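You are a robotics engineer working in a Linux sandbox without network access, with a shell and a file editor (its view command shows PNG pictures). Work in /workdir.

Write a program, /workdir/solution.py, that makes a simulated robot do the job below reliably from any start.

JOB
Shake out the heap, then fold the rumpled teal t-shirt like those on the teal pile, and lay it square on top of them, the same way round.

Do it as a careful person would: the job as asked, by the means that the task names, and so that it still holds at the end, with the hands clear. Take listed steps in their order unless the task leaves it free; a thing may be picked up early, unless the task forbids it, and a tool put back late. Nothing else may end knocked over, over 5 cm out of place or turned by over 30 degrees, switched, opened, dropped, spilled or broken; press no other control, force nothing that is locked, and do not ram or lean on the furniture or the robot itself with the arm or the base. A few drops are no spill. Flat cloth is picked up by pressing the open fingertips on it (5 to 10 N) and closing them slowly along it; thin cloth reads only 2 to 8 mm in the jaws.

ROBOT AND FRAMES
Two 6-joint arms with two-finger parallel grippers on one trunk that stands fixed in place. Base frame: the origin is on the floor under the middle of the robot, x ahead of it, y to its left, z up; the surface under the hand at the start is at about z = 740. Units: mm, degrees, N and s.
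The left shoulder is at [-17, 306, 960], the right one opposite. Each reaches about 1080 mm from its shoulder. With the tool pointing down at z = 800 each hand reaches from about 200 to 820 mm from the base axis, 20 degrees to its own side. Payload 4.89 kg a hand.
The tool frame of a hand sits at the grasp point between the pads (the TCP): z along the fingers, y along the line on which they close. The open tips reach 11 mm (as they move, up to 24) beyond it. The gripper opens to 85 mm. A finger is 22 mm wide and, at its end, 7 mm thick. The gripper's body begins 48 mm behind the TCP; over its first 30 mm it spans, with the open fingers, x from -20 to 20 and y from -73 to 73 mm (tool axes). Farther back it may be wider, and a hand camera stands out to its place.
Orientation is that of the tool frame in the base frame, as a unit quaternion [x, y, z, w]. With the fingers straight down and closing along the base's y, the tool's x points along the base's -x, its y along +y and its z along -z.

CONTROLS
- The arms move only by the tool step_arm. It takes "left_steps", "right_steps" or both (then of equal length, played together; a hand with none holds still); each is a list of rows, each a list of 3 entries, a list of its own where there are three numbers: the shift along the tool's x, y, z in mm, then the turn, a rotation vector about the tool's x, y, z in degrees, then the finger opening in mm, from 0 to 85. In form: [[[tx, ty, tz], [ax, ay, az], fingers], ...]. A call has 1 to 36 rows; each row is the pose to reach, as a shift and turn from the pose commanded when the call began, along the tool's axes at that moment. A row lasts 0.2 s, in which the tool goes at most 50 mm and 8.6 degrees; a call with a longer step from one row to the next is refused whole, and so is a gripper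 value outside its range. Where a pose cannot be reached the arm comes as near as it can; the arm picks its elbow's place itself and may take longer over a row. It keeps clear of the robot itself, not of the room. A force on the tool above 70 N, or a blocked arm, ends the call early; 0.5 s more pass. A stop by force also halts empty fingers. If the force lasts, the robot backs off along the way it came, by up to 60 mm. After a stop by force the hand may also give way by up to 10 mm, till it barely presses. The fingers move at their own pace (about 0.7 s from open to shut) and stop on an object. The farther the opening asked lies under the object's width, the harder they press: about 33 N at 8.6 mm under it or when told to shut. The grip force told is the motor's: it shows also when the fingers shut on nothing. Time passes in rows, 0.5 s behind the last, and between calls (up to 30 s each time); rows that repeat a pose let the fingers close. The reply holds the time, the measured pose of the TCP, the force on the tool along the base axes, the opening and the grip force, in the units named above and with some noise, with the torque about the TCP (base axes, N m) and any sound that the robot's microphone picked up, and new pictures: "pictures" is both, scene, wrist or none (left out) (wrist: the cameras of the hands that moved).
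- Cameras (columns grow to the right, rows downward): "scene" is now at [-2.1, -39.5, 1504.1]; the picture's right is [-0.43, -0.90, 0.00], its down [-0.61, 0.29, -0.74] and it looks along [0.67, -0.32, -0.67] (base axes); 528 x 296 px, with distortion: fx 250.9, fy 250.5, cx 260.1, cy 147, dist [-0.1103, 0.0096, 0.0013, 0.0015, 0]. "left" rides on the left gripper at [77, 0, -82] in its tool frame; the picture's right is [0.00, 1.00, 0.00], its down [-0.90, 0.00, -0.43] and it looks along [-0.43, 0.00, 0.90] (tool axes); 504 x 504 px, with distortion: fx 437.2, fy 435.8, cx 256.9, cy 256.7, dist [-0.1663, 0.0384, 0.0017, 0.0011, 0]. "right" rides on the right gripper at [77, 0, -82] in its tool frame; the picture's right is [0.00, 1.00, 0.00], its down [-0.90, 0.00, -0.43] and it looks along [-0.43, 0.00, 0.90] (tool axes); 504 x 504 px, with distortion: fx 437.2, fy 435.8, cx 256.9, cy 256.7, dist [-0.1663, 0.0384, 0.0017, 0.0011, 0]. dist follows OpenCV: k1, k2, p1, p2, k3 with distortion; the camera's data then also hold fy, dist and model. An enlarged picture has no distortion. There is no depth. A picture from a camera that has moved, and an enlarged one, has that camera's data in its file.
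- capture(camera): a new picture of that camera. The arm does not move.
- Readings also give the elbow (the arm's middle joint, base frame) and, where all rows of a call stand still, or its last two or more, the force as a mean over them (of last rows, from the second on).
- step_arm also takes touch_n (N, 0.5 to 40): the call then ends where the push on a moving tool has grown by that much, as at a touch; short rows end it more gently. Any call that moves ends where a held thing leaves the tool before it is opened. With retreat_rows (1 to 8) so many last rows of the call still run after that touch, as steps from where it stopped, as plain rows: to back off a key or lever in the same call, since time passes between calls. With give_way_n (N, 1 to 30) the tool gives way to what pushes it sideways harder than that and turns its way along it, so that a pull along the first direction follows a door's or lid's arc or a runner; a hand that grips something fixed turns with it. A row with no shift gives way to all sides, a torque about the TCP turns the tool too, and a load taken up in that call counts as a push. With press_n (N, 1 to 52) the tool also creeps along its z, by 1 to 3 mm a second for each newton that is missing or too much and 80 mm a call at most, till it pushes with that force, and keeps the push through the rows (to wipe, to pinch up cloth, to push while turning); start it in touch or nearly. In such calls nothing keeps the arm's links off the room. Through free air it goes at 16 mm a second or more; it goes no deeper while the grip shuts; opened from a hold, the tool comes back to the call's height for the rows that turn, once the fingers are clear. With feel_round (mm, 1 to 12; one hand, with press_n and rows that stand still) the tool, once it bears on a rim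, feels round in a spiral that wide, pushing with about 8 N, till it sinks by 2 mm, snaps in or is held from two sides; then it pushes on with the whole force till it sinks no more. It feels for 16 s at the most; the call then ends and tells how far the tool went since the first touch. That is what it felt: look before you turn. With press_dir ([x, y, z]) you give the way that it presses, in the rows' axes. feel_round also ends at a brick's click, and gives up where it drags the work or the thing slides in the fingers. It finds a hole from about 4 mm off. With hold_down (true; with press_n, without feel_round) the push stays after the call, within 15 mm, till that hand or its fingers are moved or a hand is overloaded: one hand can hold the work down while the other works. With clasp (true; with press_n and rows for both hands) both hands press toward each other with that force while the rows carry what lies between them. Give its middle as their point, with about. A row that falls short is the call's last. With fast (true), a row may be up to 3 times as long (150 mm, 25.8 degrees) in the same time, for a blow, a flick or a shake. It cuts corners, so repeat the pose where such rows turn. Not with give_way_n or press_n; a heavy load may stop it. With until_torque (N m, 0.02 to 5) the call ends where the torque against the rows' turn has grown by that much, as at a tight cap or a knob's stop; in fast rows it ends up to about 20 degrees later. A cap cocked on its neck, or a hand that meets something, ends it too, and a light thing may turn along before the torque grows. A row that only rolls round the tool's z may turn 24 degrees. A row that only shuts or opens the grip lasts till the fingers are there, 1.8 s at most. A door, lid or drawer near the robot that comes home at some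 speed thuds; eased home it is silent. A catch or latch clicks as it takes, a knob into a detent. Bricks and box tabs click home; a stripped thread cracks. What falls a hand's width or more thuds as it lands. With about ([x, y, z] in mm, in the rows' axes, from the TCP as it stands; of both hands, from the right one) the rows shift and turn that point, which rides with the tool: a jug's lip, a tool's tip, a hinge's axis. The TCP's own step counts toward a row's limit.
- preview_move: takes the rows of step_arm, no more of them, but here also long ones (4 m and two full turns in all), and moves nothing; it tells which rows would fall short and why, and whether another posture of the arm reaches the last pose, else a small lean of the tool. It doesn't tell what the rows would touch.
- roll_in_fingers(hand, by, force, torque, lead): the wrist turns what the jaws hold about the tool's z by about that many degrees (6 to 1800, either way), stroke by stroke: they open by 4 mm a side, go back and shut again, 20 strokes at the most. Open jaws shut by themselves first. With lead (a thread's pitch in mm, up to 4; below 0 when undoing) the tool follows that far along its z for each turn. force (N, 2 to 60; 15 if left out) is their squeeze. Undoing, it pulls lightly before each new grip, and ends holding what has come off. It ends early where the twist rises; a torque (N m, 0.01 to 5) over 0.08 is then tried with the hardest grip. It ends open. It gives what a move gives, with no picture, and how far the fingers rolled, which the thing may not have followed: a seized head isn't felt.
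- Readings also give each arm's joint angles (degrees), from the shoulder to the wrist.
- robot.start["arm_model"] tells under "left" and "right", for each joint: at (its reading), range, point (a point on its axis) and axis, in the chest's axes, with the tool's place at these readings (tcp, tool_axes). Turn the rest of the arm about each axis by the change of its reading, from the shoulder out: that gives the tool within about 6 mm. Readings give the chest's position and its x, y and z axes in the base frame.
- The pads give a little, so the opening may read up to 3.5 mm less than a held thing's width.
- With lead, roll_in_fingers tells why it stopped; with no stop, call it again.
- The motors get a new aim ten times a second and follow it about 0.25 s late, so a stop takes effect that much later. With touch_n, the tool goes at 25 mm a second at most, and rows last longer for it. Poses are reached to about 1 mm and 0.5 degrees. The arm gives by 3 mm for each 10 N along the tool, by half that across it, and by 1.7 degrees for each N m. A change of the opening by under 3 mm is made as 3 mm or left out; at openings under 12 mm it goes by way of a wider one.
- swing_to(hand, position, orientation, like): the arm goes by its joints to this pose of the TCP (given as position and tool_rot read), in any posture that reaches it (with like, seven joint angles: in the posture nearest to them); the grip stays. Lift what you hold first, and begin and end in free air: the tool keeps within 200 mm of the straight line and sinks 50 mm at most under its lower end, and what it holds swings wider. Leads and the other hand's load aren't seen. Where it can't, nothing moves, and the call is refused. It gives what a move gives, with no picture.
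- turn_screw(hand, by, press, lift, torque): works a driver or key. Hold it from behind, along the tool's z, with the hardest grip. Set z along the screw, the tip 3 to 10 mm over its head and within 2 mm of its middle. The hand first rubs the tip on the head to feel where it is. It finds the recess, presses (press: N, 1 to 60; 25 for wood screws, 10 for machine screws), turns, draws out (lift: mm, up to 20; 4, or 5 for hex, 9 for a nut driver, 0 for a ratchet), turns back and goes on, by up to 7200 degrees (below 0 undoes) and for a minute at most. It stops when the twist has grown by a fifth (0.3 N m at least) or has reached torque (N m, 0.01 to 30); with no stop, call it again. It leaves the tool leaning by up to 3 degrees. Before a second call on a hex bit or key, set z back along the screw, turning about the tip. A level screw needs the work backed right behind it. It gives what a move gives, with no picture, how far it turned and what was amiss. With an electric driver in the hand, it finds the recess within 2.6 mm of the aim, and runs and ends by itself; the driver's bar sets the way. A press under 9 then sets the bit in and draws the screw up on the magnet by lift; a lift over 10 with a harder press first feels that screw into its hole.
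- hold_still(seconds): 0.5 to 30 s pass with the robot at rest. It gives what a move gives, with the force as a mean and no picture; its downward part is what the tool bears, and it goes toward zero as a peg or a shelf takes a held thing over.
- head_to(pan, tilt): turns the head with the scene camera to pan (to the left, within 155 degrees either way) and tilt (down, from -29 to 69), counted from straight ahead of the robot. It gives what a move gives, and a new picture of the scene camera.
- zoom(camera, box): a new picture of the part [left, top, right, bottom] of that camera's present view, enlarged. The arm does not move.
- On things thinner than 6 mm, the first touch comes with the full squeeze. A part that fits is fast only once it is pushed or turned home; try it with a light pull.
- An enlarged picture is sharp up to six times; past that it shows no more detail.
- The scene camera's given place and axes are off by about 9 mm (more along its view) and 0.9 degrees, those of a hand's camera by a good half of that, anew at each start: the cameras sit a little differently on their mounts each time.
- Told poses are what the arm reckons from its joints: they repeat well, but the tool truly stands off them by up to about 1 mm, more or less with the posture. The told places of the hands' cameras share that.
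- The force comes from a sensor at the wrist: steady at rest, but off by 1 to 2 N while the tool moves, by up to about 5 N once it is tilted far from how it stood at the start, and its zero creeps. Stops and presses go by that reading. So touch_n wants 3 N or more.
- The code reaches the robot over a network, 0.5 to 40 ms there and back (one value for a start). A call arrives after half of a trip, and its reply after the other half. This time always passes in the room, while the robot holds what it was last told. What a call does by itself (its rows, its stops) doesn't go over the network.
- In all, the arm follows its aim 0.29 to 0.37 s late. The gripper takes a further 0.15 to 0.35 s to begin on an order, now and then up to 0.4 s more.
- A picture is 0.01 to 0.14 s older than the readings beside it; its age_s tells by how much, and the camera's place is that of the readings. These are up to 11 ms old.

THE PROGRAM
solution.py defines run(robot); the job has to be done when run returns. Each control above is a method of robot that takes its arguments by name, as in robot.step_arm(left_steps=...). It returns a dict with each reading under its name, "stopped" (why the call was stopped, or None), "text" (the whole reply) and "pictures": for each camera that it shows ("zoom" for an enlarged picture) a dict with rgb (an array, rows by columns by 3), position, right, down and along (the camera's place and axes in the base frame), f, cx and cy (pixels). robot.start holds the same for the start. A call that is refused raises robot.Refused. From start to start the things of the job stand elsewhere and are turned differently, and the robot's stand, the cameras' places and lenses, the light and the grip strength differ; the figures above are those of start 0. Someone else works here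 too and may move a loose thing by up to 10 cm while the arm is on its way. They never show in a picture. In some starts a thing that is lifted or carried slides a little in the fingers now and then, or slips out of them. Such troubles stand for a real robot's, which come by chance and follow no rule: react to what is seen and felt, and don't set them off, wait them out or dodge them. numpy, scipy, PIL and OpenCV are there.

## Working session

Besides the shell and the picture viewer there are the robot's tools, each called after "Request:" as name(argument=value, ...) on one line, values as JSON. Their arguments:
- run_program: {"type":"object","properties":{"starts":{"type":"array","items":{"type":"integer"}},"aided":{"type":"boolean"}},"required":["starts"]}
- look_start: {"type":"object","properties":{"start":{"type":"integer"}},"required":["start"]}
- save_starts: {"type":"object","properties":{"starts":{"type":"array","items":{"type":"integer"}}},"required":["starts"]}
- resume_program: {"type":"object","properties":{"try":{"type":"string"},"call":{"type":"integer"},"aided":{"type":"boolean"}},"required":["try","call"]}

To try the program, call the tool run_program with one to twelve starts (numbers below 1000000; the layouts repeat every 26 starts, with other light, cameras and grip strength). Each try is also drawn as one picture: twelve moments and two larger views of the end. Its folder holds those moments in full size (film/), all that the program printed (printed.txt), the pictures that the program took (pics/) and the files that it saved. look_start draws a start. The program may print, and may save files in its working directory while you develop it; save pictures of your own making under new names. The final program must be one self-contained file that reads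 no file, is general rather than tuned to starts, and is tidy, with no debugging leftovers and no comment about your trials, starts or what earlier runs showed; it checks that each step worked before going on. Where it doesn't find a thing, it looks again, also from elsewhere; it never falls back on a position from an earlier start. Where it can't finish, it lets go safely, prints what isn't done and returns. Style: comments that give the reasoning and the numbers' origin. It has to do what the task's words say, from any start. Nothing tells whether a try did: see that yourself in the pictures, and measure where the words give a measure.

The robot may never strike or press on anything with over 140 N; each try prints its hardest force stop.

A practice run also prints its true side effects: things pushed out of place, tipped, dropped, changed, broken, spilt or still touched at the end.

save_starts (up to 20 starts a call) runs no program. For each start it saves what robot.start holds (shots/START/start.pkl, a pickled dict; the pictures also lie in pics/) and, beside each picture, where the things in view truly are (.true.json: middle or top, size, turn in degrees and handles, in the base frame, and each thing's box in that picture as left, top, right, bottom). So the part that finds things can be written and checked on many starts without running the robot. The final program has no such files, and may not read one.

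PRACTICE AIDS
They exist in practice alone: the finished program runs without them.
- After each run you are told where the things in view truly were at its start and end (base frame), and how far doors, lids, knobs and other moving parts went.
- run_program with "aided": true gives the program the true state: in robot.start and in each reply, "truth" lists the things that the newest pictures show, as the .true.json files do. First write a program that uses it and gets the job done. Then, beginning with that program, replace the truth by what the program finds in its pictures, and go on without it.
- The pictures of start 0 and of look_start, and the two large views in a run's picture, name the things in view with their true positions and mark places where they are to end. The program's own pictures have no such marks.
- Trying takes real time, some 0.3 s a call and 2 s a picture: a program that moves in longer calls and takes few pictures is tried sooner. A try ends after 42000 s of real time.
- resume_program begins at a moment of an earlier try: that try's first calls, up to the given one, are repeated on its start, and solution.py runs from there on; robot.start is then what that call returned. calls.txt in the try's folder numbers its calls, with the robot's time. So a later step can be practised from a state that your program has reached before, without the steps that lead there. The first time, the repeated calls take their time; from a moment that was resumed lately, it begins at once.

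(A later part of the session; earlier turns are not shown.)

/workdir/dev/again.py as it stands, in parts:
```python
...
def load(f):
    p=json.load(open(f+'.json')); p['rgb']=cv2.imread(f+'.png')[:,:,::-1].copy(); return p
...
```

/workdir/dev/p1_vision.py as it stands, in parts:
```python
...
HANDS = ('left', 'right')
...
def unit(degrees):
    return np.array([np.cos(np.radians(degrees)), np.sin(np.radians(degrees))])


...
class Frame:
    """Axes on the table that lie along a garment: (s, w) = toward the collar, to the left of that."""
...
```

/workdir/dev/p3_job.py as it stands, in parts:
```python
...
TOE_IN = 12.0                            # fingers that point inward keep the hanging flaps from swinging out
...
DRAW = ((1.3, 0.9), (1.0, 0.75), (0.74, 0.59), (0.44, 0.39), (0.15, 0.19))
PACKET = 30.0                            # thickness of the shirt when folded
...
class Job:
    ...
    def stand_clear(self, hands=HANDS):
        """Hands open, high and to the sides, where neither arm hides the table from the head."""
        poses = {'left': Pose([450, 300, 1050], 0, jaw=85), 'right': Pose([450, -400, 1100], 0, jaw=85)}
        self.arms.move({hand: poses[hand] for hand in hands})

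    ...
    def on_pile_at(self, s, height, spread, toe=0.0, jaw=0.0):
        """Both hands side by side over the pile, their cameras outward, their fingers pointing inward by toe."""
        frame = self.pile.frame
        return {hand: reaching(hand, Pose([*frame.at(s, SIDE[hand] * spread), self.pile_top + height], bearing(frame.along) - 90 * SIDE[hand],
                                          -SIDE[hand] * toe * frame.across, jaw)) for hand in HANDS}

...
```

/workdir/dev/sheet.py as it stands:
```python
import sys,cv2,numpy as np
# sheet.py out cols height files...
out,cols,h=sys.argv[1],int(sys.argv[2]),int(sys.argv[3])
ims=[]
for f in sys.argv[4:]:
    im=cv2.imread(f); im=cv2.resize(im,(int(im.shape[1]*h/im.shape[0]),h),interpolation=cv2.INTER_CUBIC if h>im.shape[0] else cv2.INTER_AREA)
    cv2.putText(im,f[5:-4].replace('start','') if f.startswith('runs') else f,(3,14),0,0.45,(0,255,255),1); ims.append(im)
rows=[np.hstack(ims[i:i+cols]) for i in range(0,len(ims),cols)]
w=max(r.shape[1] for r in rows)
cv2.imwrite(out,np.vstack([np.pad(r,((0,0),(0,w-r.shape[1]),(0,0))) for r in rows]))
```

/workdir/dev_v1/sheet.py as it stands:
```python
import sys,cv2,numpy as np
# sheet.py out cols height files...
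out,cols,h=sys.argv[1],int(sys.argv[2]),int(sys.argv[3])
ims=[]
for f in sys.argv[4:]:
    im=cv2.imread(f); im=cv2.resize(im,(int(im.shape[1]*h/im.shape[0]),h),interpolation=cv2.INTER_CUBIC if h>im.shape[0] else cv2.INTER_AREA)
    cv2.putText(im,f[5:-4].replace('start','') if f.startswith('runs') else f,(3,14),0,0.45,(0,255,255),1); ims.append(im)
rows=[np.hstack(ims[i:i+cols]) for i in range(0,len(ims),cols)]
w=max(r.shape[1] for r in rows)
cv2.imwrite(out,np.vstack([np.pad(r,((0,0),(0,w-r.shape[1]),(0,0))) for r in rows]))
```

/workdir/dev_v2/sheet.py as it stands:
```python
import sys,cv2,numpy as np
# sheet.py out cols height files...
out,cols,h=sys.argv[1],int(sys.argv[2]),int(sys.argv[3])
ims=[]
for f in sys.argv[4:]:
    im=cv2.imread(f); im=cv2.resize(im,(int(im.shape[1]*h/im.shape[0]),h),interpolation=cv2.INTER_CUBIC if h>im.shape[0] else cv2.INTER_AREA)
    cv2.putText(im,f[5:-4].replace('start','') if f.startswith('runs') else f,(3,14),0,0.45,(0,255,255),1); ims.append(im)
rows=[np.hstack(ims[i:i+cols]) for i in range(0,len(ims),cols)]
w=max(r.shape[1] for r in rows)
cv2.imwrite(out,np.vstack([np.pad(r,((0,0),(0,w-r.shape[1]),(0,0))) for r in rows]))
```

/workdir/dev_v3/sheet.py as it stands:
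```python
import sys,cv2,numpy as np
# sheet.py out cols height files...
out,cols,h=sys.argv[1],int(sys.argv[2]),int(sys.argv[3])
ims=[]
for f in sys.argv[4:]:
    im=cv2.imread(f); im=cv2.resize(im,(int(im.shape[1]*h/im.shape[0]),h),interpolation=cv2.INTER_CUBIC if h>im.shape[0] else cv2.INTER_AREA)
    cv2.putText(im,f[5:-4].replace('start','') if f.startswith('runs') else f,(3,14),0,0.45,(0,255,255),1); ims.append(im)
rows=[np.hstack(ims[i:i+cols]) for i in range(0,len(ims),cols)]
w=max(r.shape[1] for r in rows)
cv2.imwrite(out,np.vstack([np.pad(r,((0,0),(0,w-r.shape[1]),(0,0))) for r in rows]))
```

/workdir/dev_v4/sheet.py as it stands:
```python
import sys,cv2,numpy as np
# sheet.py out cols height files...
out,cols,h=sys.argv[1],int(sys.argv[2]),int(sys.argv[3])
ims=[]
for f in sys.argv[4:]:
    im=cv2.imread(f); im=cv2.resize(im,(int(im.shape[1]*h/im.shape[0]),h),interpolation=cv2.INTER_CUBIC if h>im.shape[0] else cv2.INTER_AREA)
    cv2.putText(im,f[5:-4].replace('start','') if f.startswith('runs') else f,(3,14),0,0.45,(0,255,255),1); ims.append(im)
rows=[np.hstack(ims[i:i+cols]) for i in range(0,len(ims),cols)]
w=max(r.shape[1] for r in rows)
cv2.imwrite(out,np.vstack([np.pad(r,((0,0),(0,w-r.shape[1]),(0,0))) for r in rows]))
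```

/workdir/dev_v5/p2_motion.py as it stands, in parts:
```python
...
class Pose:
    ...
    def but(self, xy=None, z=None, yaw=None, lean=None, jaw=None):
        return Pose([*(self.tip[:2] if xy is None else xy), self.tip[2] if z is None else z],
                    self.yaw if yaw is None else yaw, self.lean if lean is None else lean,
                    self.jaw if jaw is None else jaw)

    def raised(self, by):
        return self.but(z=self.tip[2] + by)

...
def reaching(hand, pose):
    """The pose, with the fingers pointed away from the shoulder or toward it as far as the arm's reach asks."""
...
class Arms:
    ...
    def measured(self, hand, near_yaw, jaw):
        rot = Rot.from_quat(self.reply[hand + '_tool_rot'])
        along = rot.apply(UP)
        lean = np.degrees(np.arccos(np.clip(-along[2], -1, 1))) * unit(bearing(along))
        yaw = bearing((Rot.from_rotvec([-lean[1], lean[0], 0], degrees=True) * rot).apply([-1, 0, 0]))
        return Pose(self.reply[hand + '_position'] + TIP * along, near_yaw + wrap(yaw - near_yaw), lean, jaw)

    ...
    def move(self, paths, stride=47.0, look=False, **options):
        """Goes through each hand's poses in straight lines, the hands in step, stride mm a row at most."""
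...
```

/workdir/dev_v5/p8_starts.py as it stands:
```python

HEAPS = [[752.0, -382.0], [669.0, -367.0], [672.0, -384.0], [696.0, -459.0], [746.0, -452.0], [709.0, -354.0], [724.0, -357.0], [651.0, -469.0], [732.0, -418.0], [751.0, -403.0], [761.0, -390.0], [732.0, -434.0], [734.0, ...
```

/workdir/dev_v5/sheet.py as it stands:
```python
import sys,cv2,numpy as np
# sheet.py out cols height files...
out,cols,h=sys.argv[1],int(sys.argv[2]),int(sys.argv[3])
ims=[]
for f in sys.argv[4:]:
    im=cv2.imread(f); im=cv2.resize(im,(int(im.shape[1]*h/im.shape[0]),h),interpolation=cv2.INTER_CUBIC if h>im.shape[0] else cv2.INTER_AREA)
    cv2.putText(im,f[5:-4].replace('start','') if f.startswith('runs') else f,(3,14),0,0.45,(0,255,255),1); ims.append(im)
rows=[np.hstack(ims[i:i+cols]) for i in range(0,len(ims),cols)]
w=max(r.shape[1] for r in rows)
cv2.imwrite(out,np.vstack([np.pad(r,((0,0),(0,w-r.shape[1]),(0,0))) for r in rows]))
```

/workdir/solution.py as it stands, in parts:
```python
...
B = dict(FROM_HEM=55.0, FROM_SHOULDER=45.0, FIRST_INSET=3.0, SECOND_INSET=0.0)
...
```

```bash
cd /workdir; f=""; for k in 78 82 83 85 90 93 94 95 96 97 98 103; do f="$f runs/016_start$k/top04.png runs/016_start$k/top05.png"; done; python3 dev/sheet.py view/a.png 6 350 $f; for k in 85 103; do grep -v '^ *$' runs/016_start$k/printed.txt | sed '/solution.py/,$d' | sed -n '/put_on_pile/,/excess/p' | cut -c1-200;  awk '$2>128 && $2<176' runs/016_start$k/calls.txt | tr '\n' ';'; grep '^pile' runs/016_start$k/printed.txt; done
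```

```text
>> put_on_pile t 139.2
pile [ 370.4 -329.7] -6.0 182.6 225.5 top 775.4 print 3677
    piles  [([372.0, -327.0, 777.0], -96.0), ([369.0, -341.0, 756.0], -99.0), ([370.0, -332.0, 743.0], -97.0)]
    shift [498. 158.] [ 0. -2.] 3.4
    shift [496.  50.] [0. 2.] 3.5
[pinched] real 3351 t 157 L z768.7 F8.3 o6.8 g32 R z766.8 F6.7 o3.6 g38
    piles follow 2 [([372.0, -327.0, 777.0], -96.0), ([369.0, -341.0, 756.0], -99.0), ([370.0, -332.0, 743.0], -97.0)]
    piles follow 3 [([372.0, -327.0, 777.0], -96.0), ([369.0, -341.0, 756.0], -99.0), ([370.0, -332.0, 743.0], -97.0)]
Setback: an arm fell short.
>> put_down t 167.8 True
Setback while letting go: an arm fell short.
>> put_down t 169.8 True
Setback while letting go: an arm fell short.
>> put_down t 171.2 False
Setback while letting go: an arm fell short.
[stack 8] real 3755 t 176 L z1027.2 F-0.3 o23.6 g0 R z1127.6 F1.3 o23.6 g0
    truth {'centre': [361, -321, 804], 'corners': [[479, -404, 804], [471, -230, 783], [278, -231, 807], [257, -411, 806]], 'top_z': 837.0, 'own_corners': [[440, -323, 789], [404, -346, 800], [432, -3
    piles  [([372.0, -327.0, 777.0], -96.0), ([369.0, -341.0, 756.0], -99.0), ([370.0, -332.0, 743.0], -97.0)]
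    excess [ 3.   0.4 23.6 14.1] overhang 4.2 collar [127.   24.3] print 3404
41 128.3 s step_arm;42 130.4 s step_arm;43 133.2 s step_arm;44 135.9 s step_arm;45 139.2 s step_arm;46 141.4 s step_arm;47 143.7 s step_arm;48 145.2 s step_arm;49 146.5 s step_arm;50 149.9 s step_arm;51 152.2 s step_arm;52 153.3 s step_arm;53 156.8 s step_arm;54 158.8 s step_arm;55 161.8 s step_arm;56 161.9 s zoom;57 165.7 s step_arm;58 165.7 s zoom;59 167.8 s step_arm;60 169.8 s step_arm;61 171.2 s step_arm;62 172.7 s step_arm;63 175.6 s step_arm;pile [ 368.1 -328.9] -6.7 185.1 231.8 top 775.4 print 3549
pile [ 370.4 -329.7] -6.0 182.6 225.5 top 775.4 print 3677
>> put_on_pile t 131.8
pile [ 390.3 -359.9] 16.4 179.4 221.8 top 780.1 print 3353
    piles  [([393.0, -358.0, 777.0], -73.0), ([395.0, -361.0, 756.0], -76.0), ([393.0, -363.0, 743.0], -75.0)]
    shift [503. 157.] [1. 0.] 4.2
    shift [498.  49.] [0. 1.] 2.8
[pinched] real 2841 t 143 L z768.5 F7.0 o7.0 g18 R z767.7 F6.2 o6.3 g20
    piles follow 2 [([393.0, -358.0, 777.0], -73.0), ([395.0, -361.0, 756.0], -76.0), ([393.0, -363.0, 743.0], -75.0)]
    piles follow 3 [([393.0, -358.0, 777.0], -73.0), ([395.0, -361.0, 756.0], -76.0), ([393.0, -363.0, 743.0], -75.0)]
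Setback: an arm fell short.
>> put_down t 155.1 True
[stack 8] real 3424 t 164 L z1024.5 F-0.9 o24.4 g0 R z1132.9 F-0.4 o24.1 g0
    truth {'centre': [384, -360, 800], 'corners': [[507, -433, 798], [440, -225, 780], [271, -299, 810], [328, -474, 795]], 'top_z': 827.0, 'own_corners': [[462, -260, 794], [501, -402, 799], [435, -3
    piles  [([393.0, -358.0, 777.0], -73.0), ([395.0, -361.0, 756.0], -76.0), ([393.0, -363.0, 743.0], -75.0)]
    excess [-1.5  8.2  7.1 14.7] overhang 1.9 collar [115.   3.] print 3193
44 128.6 s step_arm;45 131.8 s step_arm;46 134.3 s step_arm;47 136.9 s step_arm;48 138.3 s step_arm;49 139.6 s step_arm;50 143.4 s step_arm;51 145.5 s step_arm;52 149.0 s step_arm;53 149.0 s zoom;54 153.1 s step_arm;55 153.1 s zoom;56 155.1 s step_arm;57 157.5 s step_arm;58 160.9 s step_arm;59 164.5 s step_arm;60 168.8 s step_arm;61 171.2 s step_arm;62 173.1 s step_arm;pile [ 388.6 -360.8] 16.3 180.4 226.3 top 780.1 print 3153
pile [ 390.3 -359.9] 16.4 179.4 221.8 top 780.1 print 3353
```

View /workdir/view/a.png

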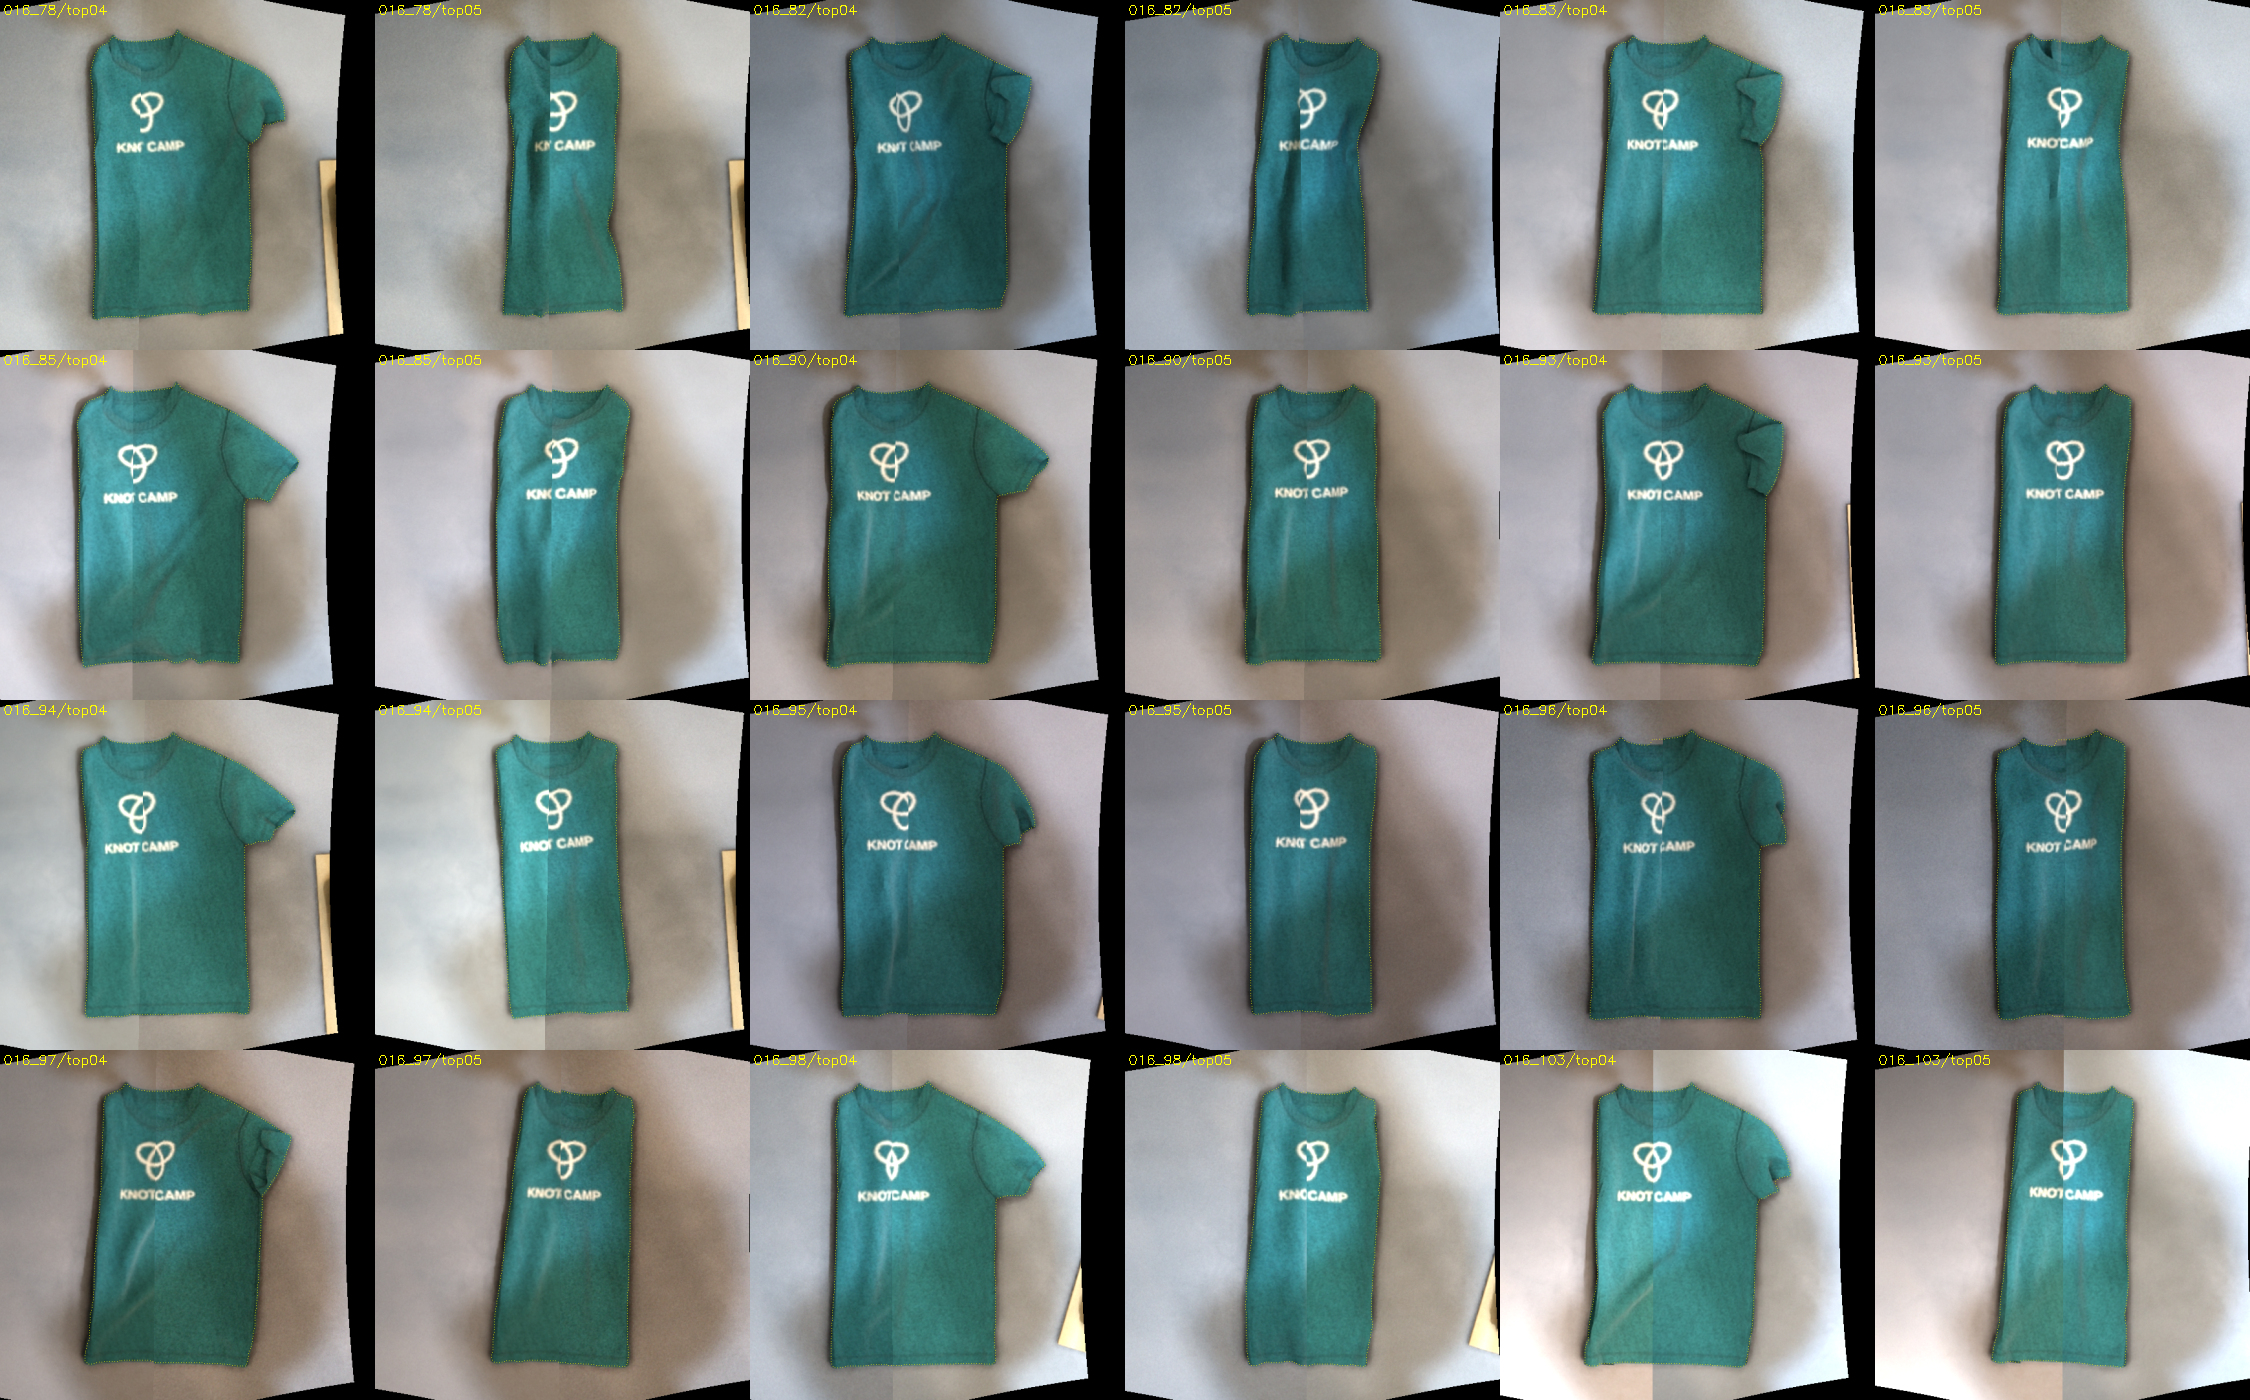

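```bash
cd /workdir; grep -n "STRIP_SPREAD =" dev_v4/p3_job.py; python3 - <<'E'
import json
P=[]
for k in range(26):
    T=json.load(open(f'/workdir/shots/{k}/pics/000_scene.true.json'))['things'][1]; P.append([*T['centre'][:2],T['yaw']+90])
print(P)
open('/workdir/dev/p7_piles.py','w').write('PILES = %r\n'%P)
E
f=""; for k in 93; do for n in 06 07 08 09; do f="$f runs/016_start$k/top$n.png"; done; done; for n in 06 07 08 09 10 11; do f="$f runs/016_start96/top$n.png"; done; f="$f $(ls runs/016_start85/top1[0-4].png) $(ls runs/016_start95/top{09,10}.png)  runs/016_start82/top0[78].png runs/016_start83/top0[67].png runs/016_start98/top0[67].png"; python3 dev/sheet.py view/a.png 6 350 $f; grep pinched runs/016_start{93,96,95,98,83,82}/printed.txt | cut -c10-120 | awk 'length>0' | sed -n 1,70p
```

```text
28:STRIP_SPREAD = 57.0                      # of the pinches from the strip's middle: amid the flaps, the wrists just clear
[[401.0, -273.0, 5.0], [423.0, -274.0, -20.0], [413.0, -309.0, 7.0], [427.0, -343.0, 3.0], [397.0, -330.0, 0.0], [417.0, -354.0, -10.0], [417.0, -271.0, 22.0], [372.0, -327.0, -6.0], [403.0, -367.0, -14.0], [412.0, -303.0, -8.0], [431.0, -284.0, 6.0], [436.0, -293.0, 6.0], [405.0, -360.0, -22.0], [458.0, -242.0, 2.0], [397.0, -297.0, 7.0], [401.0, -288.0, 4.0], [406.0, -270.0, 5.0], [387.0, -320.0, -14.0], [401.0, -341.0, -15.0], [413.0, -359.0, -5.0], [425.0, -297.0, -15.0], [411.0, -257.0, 17.0], [419.0, -339.0, 18.0], [429.0, -313.0, -4.0], [419.0, -280.0, -12.0], [393.0, -358.0, 17.0]]
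start93/printed.txt:[pinched] real 213 t 32 L z767.0 F5.4 o1.9 g30 R z766.6 F5.7 o2.8 g29
start93/printed.txt:[pinched] real 1117 t 67 L z766.6 F4.5 o4.0 g9 R z766.4 F6.1 o4.3 g18
start93/printed.txt:[pinched] real 1755 t 94 L z766.5 F5.9 o3.7 g6 R z766.2 F6.9 o4.0 g7
start93/printed.txt:[pinched] real 2194 t 116 L z766.2 F6.3 o3.7 g8 R z766.2 F5.7 o3.1 g8
start93/printed.txt:[pinched] real 3120 t 149 L z766.8 F4.8 o2.8 g12 R z769.4 F1.1 o2.5 g16
start93/printed.txt:[pinched] real 4129 t 195 L z766.0 F5.3 o2.8 g29 R z766.6 F5.8 o4.3 g18
start93/printed.txt:[pinched] real 4787 t 224 L z767.2 F2.2 o4.0 g30 R z766.4 F6.1 o1.6 g30
start93/printed.txt:[pinched] real 5548 t 252 L z766.5 F6.7 o2.8 g14 R z765.8 F5.7 o3.1 g30
start93/printed.txt:[pinched] real 6085 t 323 L z765.8 F6.5 o2.5 g30 R z768.9 F4.6 o1.6 g30
start96/printed.txt:[pinched] real 220 t 32 L z766.1 F5.1 o2.0 g35 R z766.7 F5.8 o2.0 g35
start96/printed.txt:[pinched] real 1081 t 66 L z766.3 F6.0 o4.4 g10 R z766.7 F5.7 o4.0 g31
start96/printed.txt:[pinched] real 1711 t 95 L z766.5 F5.8 o3.2 g15 R z766.8 F6.0 o3.6 g9
start96/printed.txt:[pinched] real 2189 t 117 L z766.1 F6.7 o3.2 g11 R z767.1 F6.1 o2.8 g36
start96/printed.txt:[pinched] real 3352 t 160 L z766.5 F6.5 o2.8 g36 R z768.8 F5.9 o4.0 g12
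start96/printed.txt:[pinched] real 3673 t 180 L z766.2 F5.4 o2.0 g36 R z767.7 F4.9 o2.8 g36
start96/printed.txt:[pinched] real 4309 t 212 L z765.2 F2.2 o4.0 g35 R z767.9 F7.0 o2.0 g35
start96/printed.txt:[pinched] real 4779 t 239 L z767.5 F6.0 o4.0 g36 R z766.8 F4.8 o2.8 g36
start96/printed.txt:[pinched] real 5638 t 271 L z770.0 F2.3 o2.8 g36 R z766.7 F5.8 o2.0 g36
start96/printed.txt:[pinched] real 6088 t 298 L z766.1 F6.9 o2.0 g36 R z765.3 F5.8 o2.8 g36
start96/printed.txt:[pinched] real 6510 t 326 L z767.4 F6.6 o2.0 g36 R z1128.2 F0.3 o84.8 g0
start95/printed.txt:[pinched] real 434 t 37 L z766.8 F2.7 o2.5 g24 R z766.5 F4.6 o2.5 g36
start95/printed.txt:[pinched] real 1178 t 68 L z766.7 F5.2 o3.7 g36 R z766.4 F6.7 o3.1 g35
start95/printed.txt:[pinched] real 1838 t 95 L z766.8 F5.8 o3.7 g12 R z765.9 F7.3 o3.1 g36
start95/printed.txt:[pinched] real 2299 t 117 L z766.6 F5.9 o3.1 g7 R z766.2 F5.1 o3.1 g12
start95/printed.txt:[pinched] real 2917 t 145 L z768.7 F6.2 o6.8 g13 R z768.6 F6.9 o6.8 g22
start95/printed.txt:[pinched] real 3666 t 171 L z823.9 F6.4 o5.9 g9 R z823.9 F5.3 o5.6 g26
start95/printed.txt:[pinched] real 4664 t 209 L z770.8 F5.5 o2.5 g14 R z771.4 F1.7 o1.9 g19
start95/printed.txt:[pinched] real 5256 t 234 L z766.3 F5.9 o2.5 g36 R z766.9 F5.5 o4.3 g9
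start95/printed.txt:[pinched] real 5697 t 258 L z766.4 F6.0 o4.3 g12 R z767.4 F5.4 o3.1 g10
start95/printed.txt:[pinched] real 6272 t 281 L z769.9 F5.2 o2.8 g10 R z765.9 F5.9 o4.3 g9
start95/printed.txt:[pinched] real 6566 t 301 L z767.2 F7.0 o3.1 g36 R z766.1 F6.7 o2.5 g36
start98/printed.txt:[pinched] real 598 t 43 L z767.7 F6.5 o2.0 g25 R z768.1 F1.2 o2.7 g20
start98/printed.txt:[pinched] real 1435 t 76 L z766.3 F7.2 o4.4 g4 R z766.4 F6.0 o4.1 g25
start98/printed.txt:[pinched] real 2093 t 104 L z766.6 F5.4 o3.6 g6 R z766.1 F5.6 o4.1 g9
start98/printed.txt:[pinched] real 2555 t 126 L z766.6 F6.1 o4.1 g7 R z766.6 F4.9 o2.7 g6
start98/printed.txt:[pinched] real 3534 t 168 L z768.1 F2.6 o2.0 g14 R z766.8 F5.9 o2.7 g24
start98/printed.txt:[pinched] real 3843 t 188 L z767.7 F6.3 o3.2 g25 R z768.9 F6.0 o2.0 g25
start98/printed.txt:[pinched] real 4798 t 219 L z766.5 F5.6 o6.0 g3 R z766.5 F5.9 o3.6 g25
start98/printed.txt:[pinched] real 5455 t 246 L z766.5 F5.8 o3.6 g4 R z766.1 F5.7 o3.6 g8
start98/printed.txt:[pinched] real 5713 t 264 L z766.5 F6.1 o3.6 g25 R z766.3 F6.5 o2.4 g25
start98/printed.txt:[pinched] real 6113 t 289 L z768.9 F4.9 o7.7 g18 R z768.1 F6.2 o7.1 g14
start83/printed.txt:[pinched] real 469 t 42 L z766.2 F2.4 o2.9 g38 R z767.0 F6.1 o2.0 g44
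start83/printed.txt:[pinched] real 1365 t 75 L z766.4 F4.7 o2.3 g44 R z766.6 F6.5 o6.4 g5
start83/printed.txt:[pinched] real 1967 t 103 L z766.3 F6.2 o3.6 g9 R z766.5 F7.0 o4.0 g10
start83/printed.txt:[pinched] real 2453 t 125 L z766.3 F6.3 o2.9 g14 R z766.8 F5.6 o4.4 g13
start83/printed.txt:[pinched] real 3414 t 158 L z767.7 F2.3 o2.3 g44 R z768.6 F6.9 o2.9 g11
start83/printed.txt:[pinched] real 3950 t 186 L z767.3 F6.0 o2.9 g44 R z769.9 F1.0 o2.0 g28
start83/printed.txt:[pinched] real 4486 t 216 L z766.5 F5.1 o4.8 g6 R z766.8 F5.8 o4.4 g12
start83/printed.txt:[pinched] real 5059 t 244 L z766.4 F5.7 o3.6 g12 R z766.6 F6.7 o4.0 g10
start83/printed.txt:[pinched] real 5431 t 263 L z766.4 F6.6 o3.2 g44 R z766.7 F5.8 o3.6 g44
start83/printed.txt:[pinched] real 5937 t 290 L z768.8 F6.8 o6.4 g34 R z769.1 F5.2 o6.4 g22
start82/printed.txt:[pinched] real 233 t 33 L z766.8 F6.7 o1.9 g26 R z767.0 F5.9 o2.4 g26
start82/printed.txt:[pinched] real 1067 t 66 L z766.5 F5.6 o6.8 g5 R z766.8 F6.0 o4.3 g16
start82/printed.txt:[pinched] real 1688 t 94 L z767.4 F4.3 o3.2 g5 R z766.7 F6.1 o4.3 g6
start82/printed.txt:[pinched] real 2161 t 118 L z766.1 F7.2 o4.9 g8 R z766.9 F6.0 o2.4 g9
start82/printed.txt:[pinched] real 2638 t 140 L z766.7 F4.4 o2.7 g3 R z768.2 F5.9 o2.7 g26
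start82/printed.txt:[pinched] real 3534 t 178 L z769.4 F2.1 o1.9 g18 R z767.7 F1.8 o1.6 g18
start82/printed.txt:[pinched] real 4045 t 205 L z768.9 F2.7 o3.2 g22 R z770.4 F2.4 o2.7 g21
start82/printed.txt:[pinched] real 4603 t 232 L z766.5 F7.3 o3.5 g26 R z767.2 F6.7 o2.7 g25
start82/printed.txt:[pinched] real 5374 t 259 L z766.3 F6.1 o3.5 g7 R z766.6 F5.8 o4.3 g7
start82/printed.txt:[pinched] real 5801 t 282 L z766.5 F7.3 o4.1 g10 R z767.9 F6.0 o2.7 g7
start82/printed.txt:[pinched] real 6159 t 304 L z769.3 F5.8 o6.8 g18 R z766.7 F6.5 o4.1 g26
```

View /workdir/view/a.png

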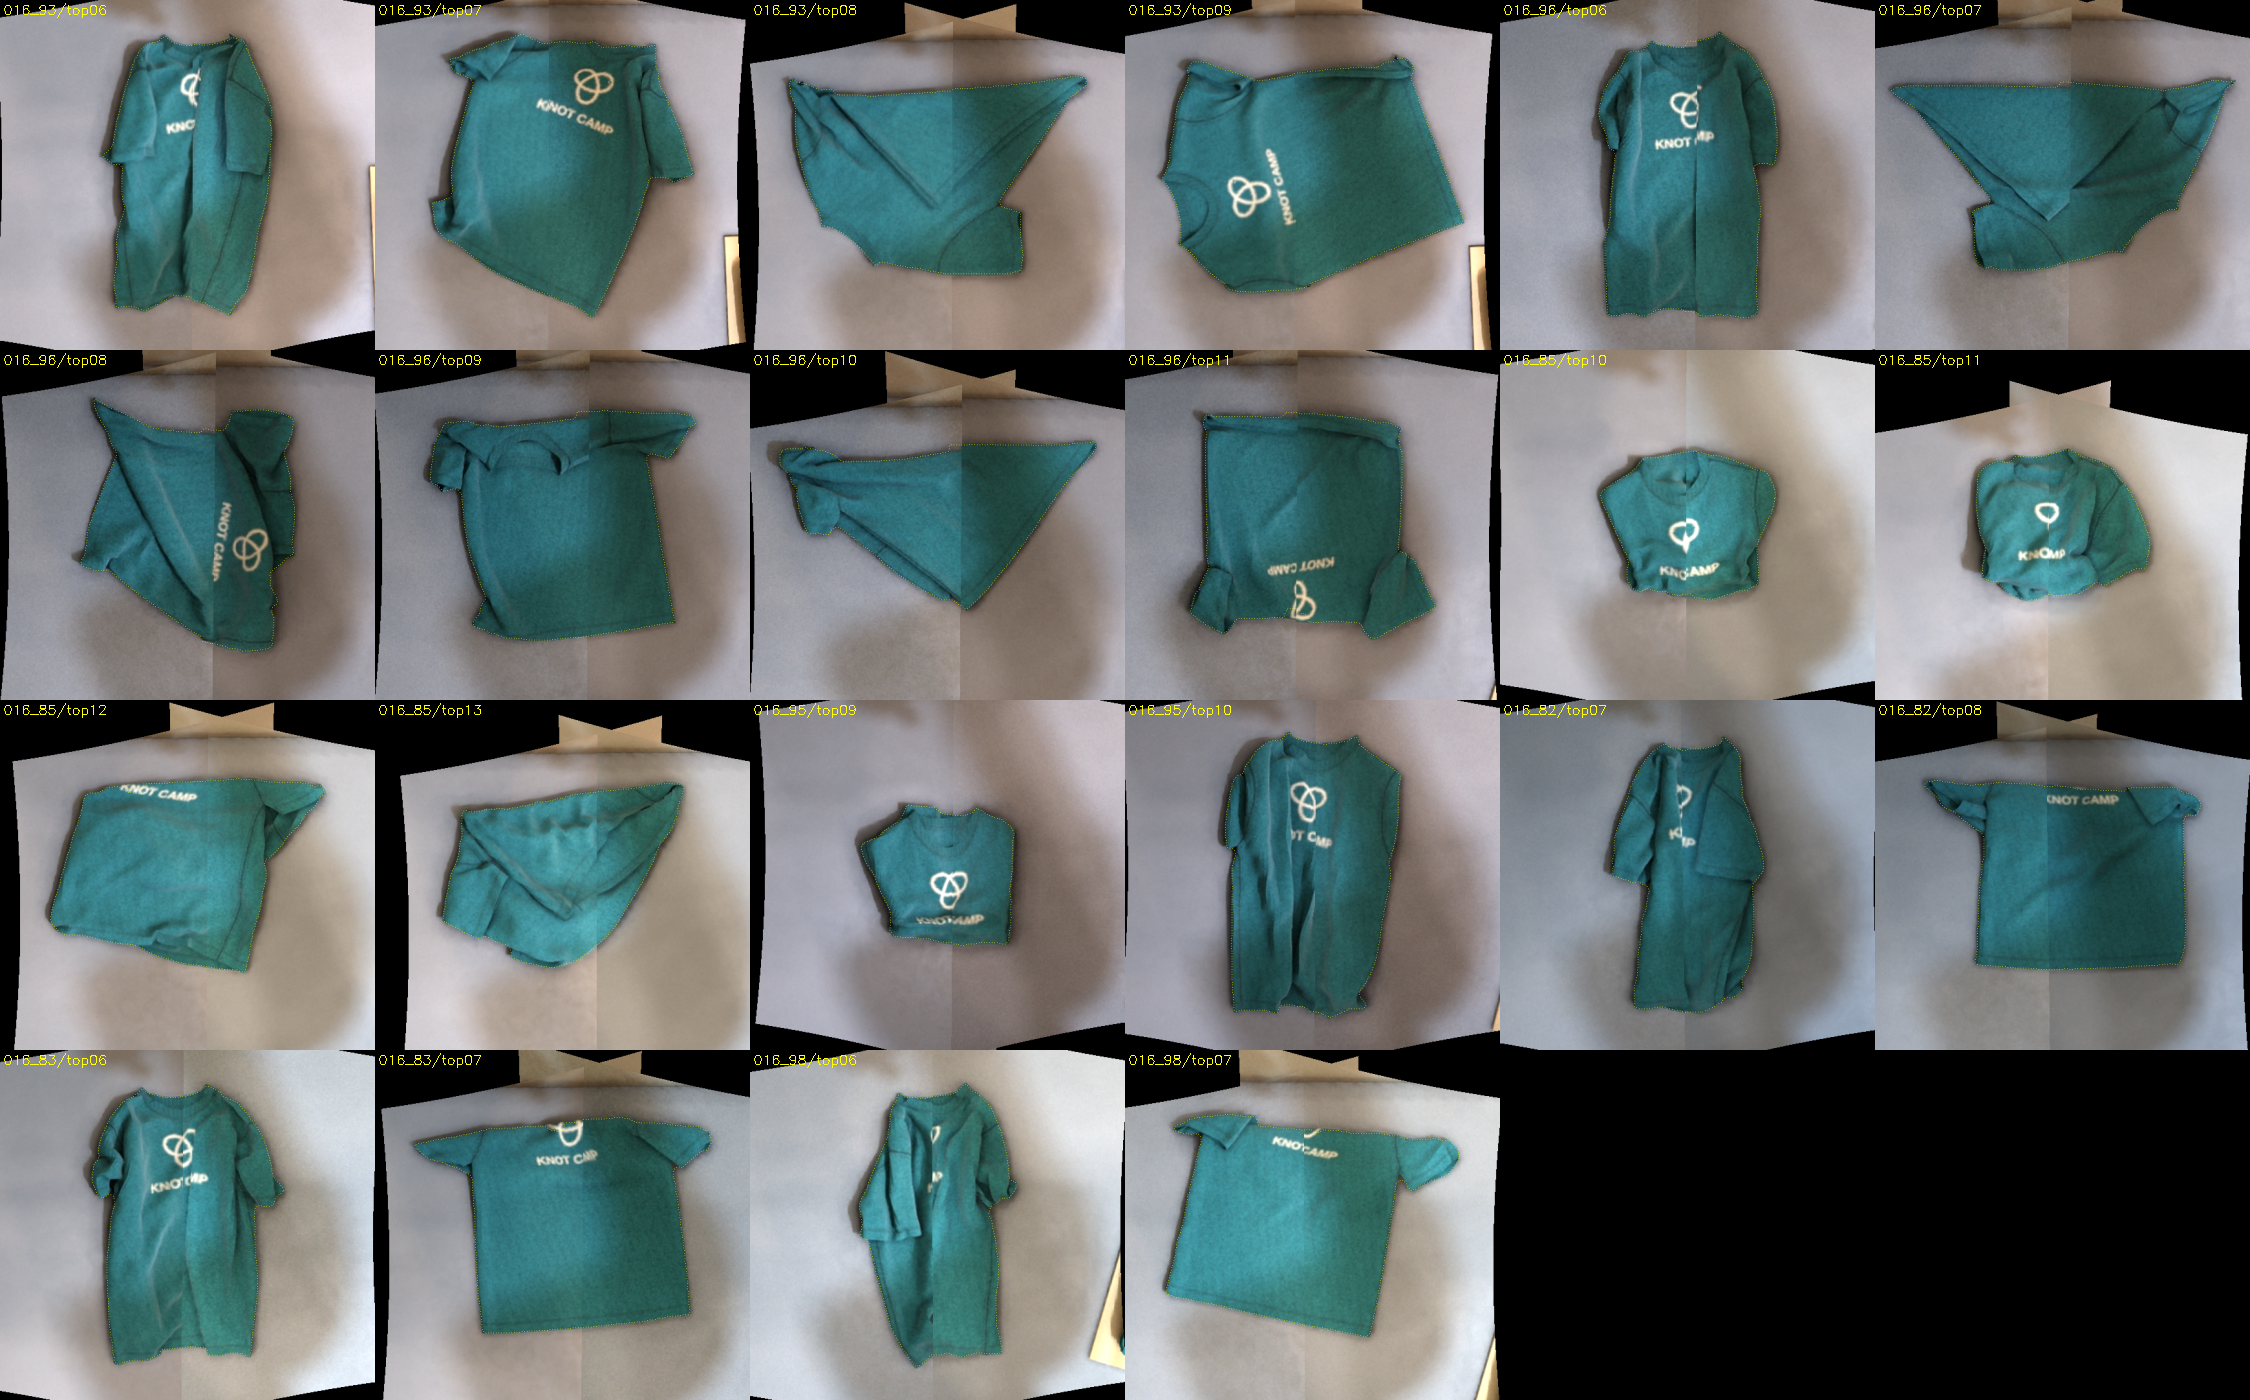

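```bash
cd /workdir; cat > dev/p9_probe.py <<'E'

import types
def run(robot):
    for t in robot.start['truth']:
        if t['name'] == 'teal t-shirt':
            k = int(np.argmin(np.linalg.norm(np.array(HEAPS) - t['centre'][:2], axis=1)))
    job = Job(robot); arms = job.arms
    job.stand_clear()
    def go(tag, paths, **kw):
        paths = {h: p if isinstance(p, list) else [p] for h, p in paths.items()}
        try: arms.move(paths, **kw); bad = ''
        except Setback as e: bad = ' SHORT ' + arms.reply['text'][:330].replace('\n', ' ')
        off = [np.round(arms.measured(h, paths[h][-1].yaw, 0).tip - paths[h][-1].tip).astype(int).tolist() for h in HANDS]
        print('  ', tag, off, 'lean', [np.round(paths[h][-1].lean).astype(int).tolist() for h in HANDS], bad)
        if bad: print('     joints', arms.reply['left_joint angles'], arms.reply['right_joint angles'])
    for n, spread in CASES[k]:
        x, y, a = PILES[n]; print('pile', n, PILES[n], 'spread', spread)
        job.pile = types.SimpleNamespace(frame=Frame([x - 3, y - 2], unit(a)), length=226, width=183); job.pile_top = 776
        hang = 226 - 28; end = 113 - hang - 3
        stages = [job.on_pile_at(end + way * hang, height * hang, spread, TOE_IN) for way, height in DRAW] + [job.on_pile_at(end, PACKET + 8, spread)]
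        go('start', stages[0]); go('draw', {h: [s[h] for s in stages[1:]] for h in HANDS})
        P = {h: arms.pose[h].but(jaw=30) for h in HANDS}; B = {h: P[h].but(xy=P[h].tip[:2] - 25 * job.pile.frame.along) for h in HANDS}
        go('beyond', {h: [P[h], P[h].raised(4), reaching(h, B[h].raised(6))] for h in HANDS}, stride=25)
        go('up', {h: reaching(h, B[h].raised(60)) for h in HANDS}, stride=25)
        go('back', job.on_pile_at(100, 200, spread + 30))
    for _ in range(40): print(' ' * 100)
E
cat > /tmp/cases.py <<'E'
CASES = {0: [(7, 54)], 1: [(7, 57)], 2: [(7, 60)], 3: [(25, 54)], 4: [(25, 57)], 5: [(25, 60)], 6: [(17, 54)], 8: [(8, 54)], 9: [(12, 54)], 10: [(22, 54)], 11: [(4, 54)], 13: [(18, 54)]}
E
cat dev/p1_vision.py dev/p2_motion.py dev/p3_job.py dev/p8_starts.py dev/p7_piles.py /tmp/cases.py dev/p9_probe.py > solution.py; python3 -c "import ast;ast.parse(open('solution.py').read())"
```

```text
(no output)
```

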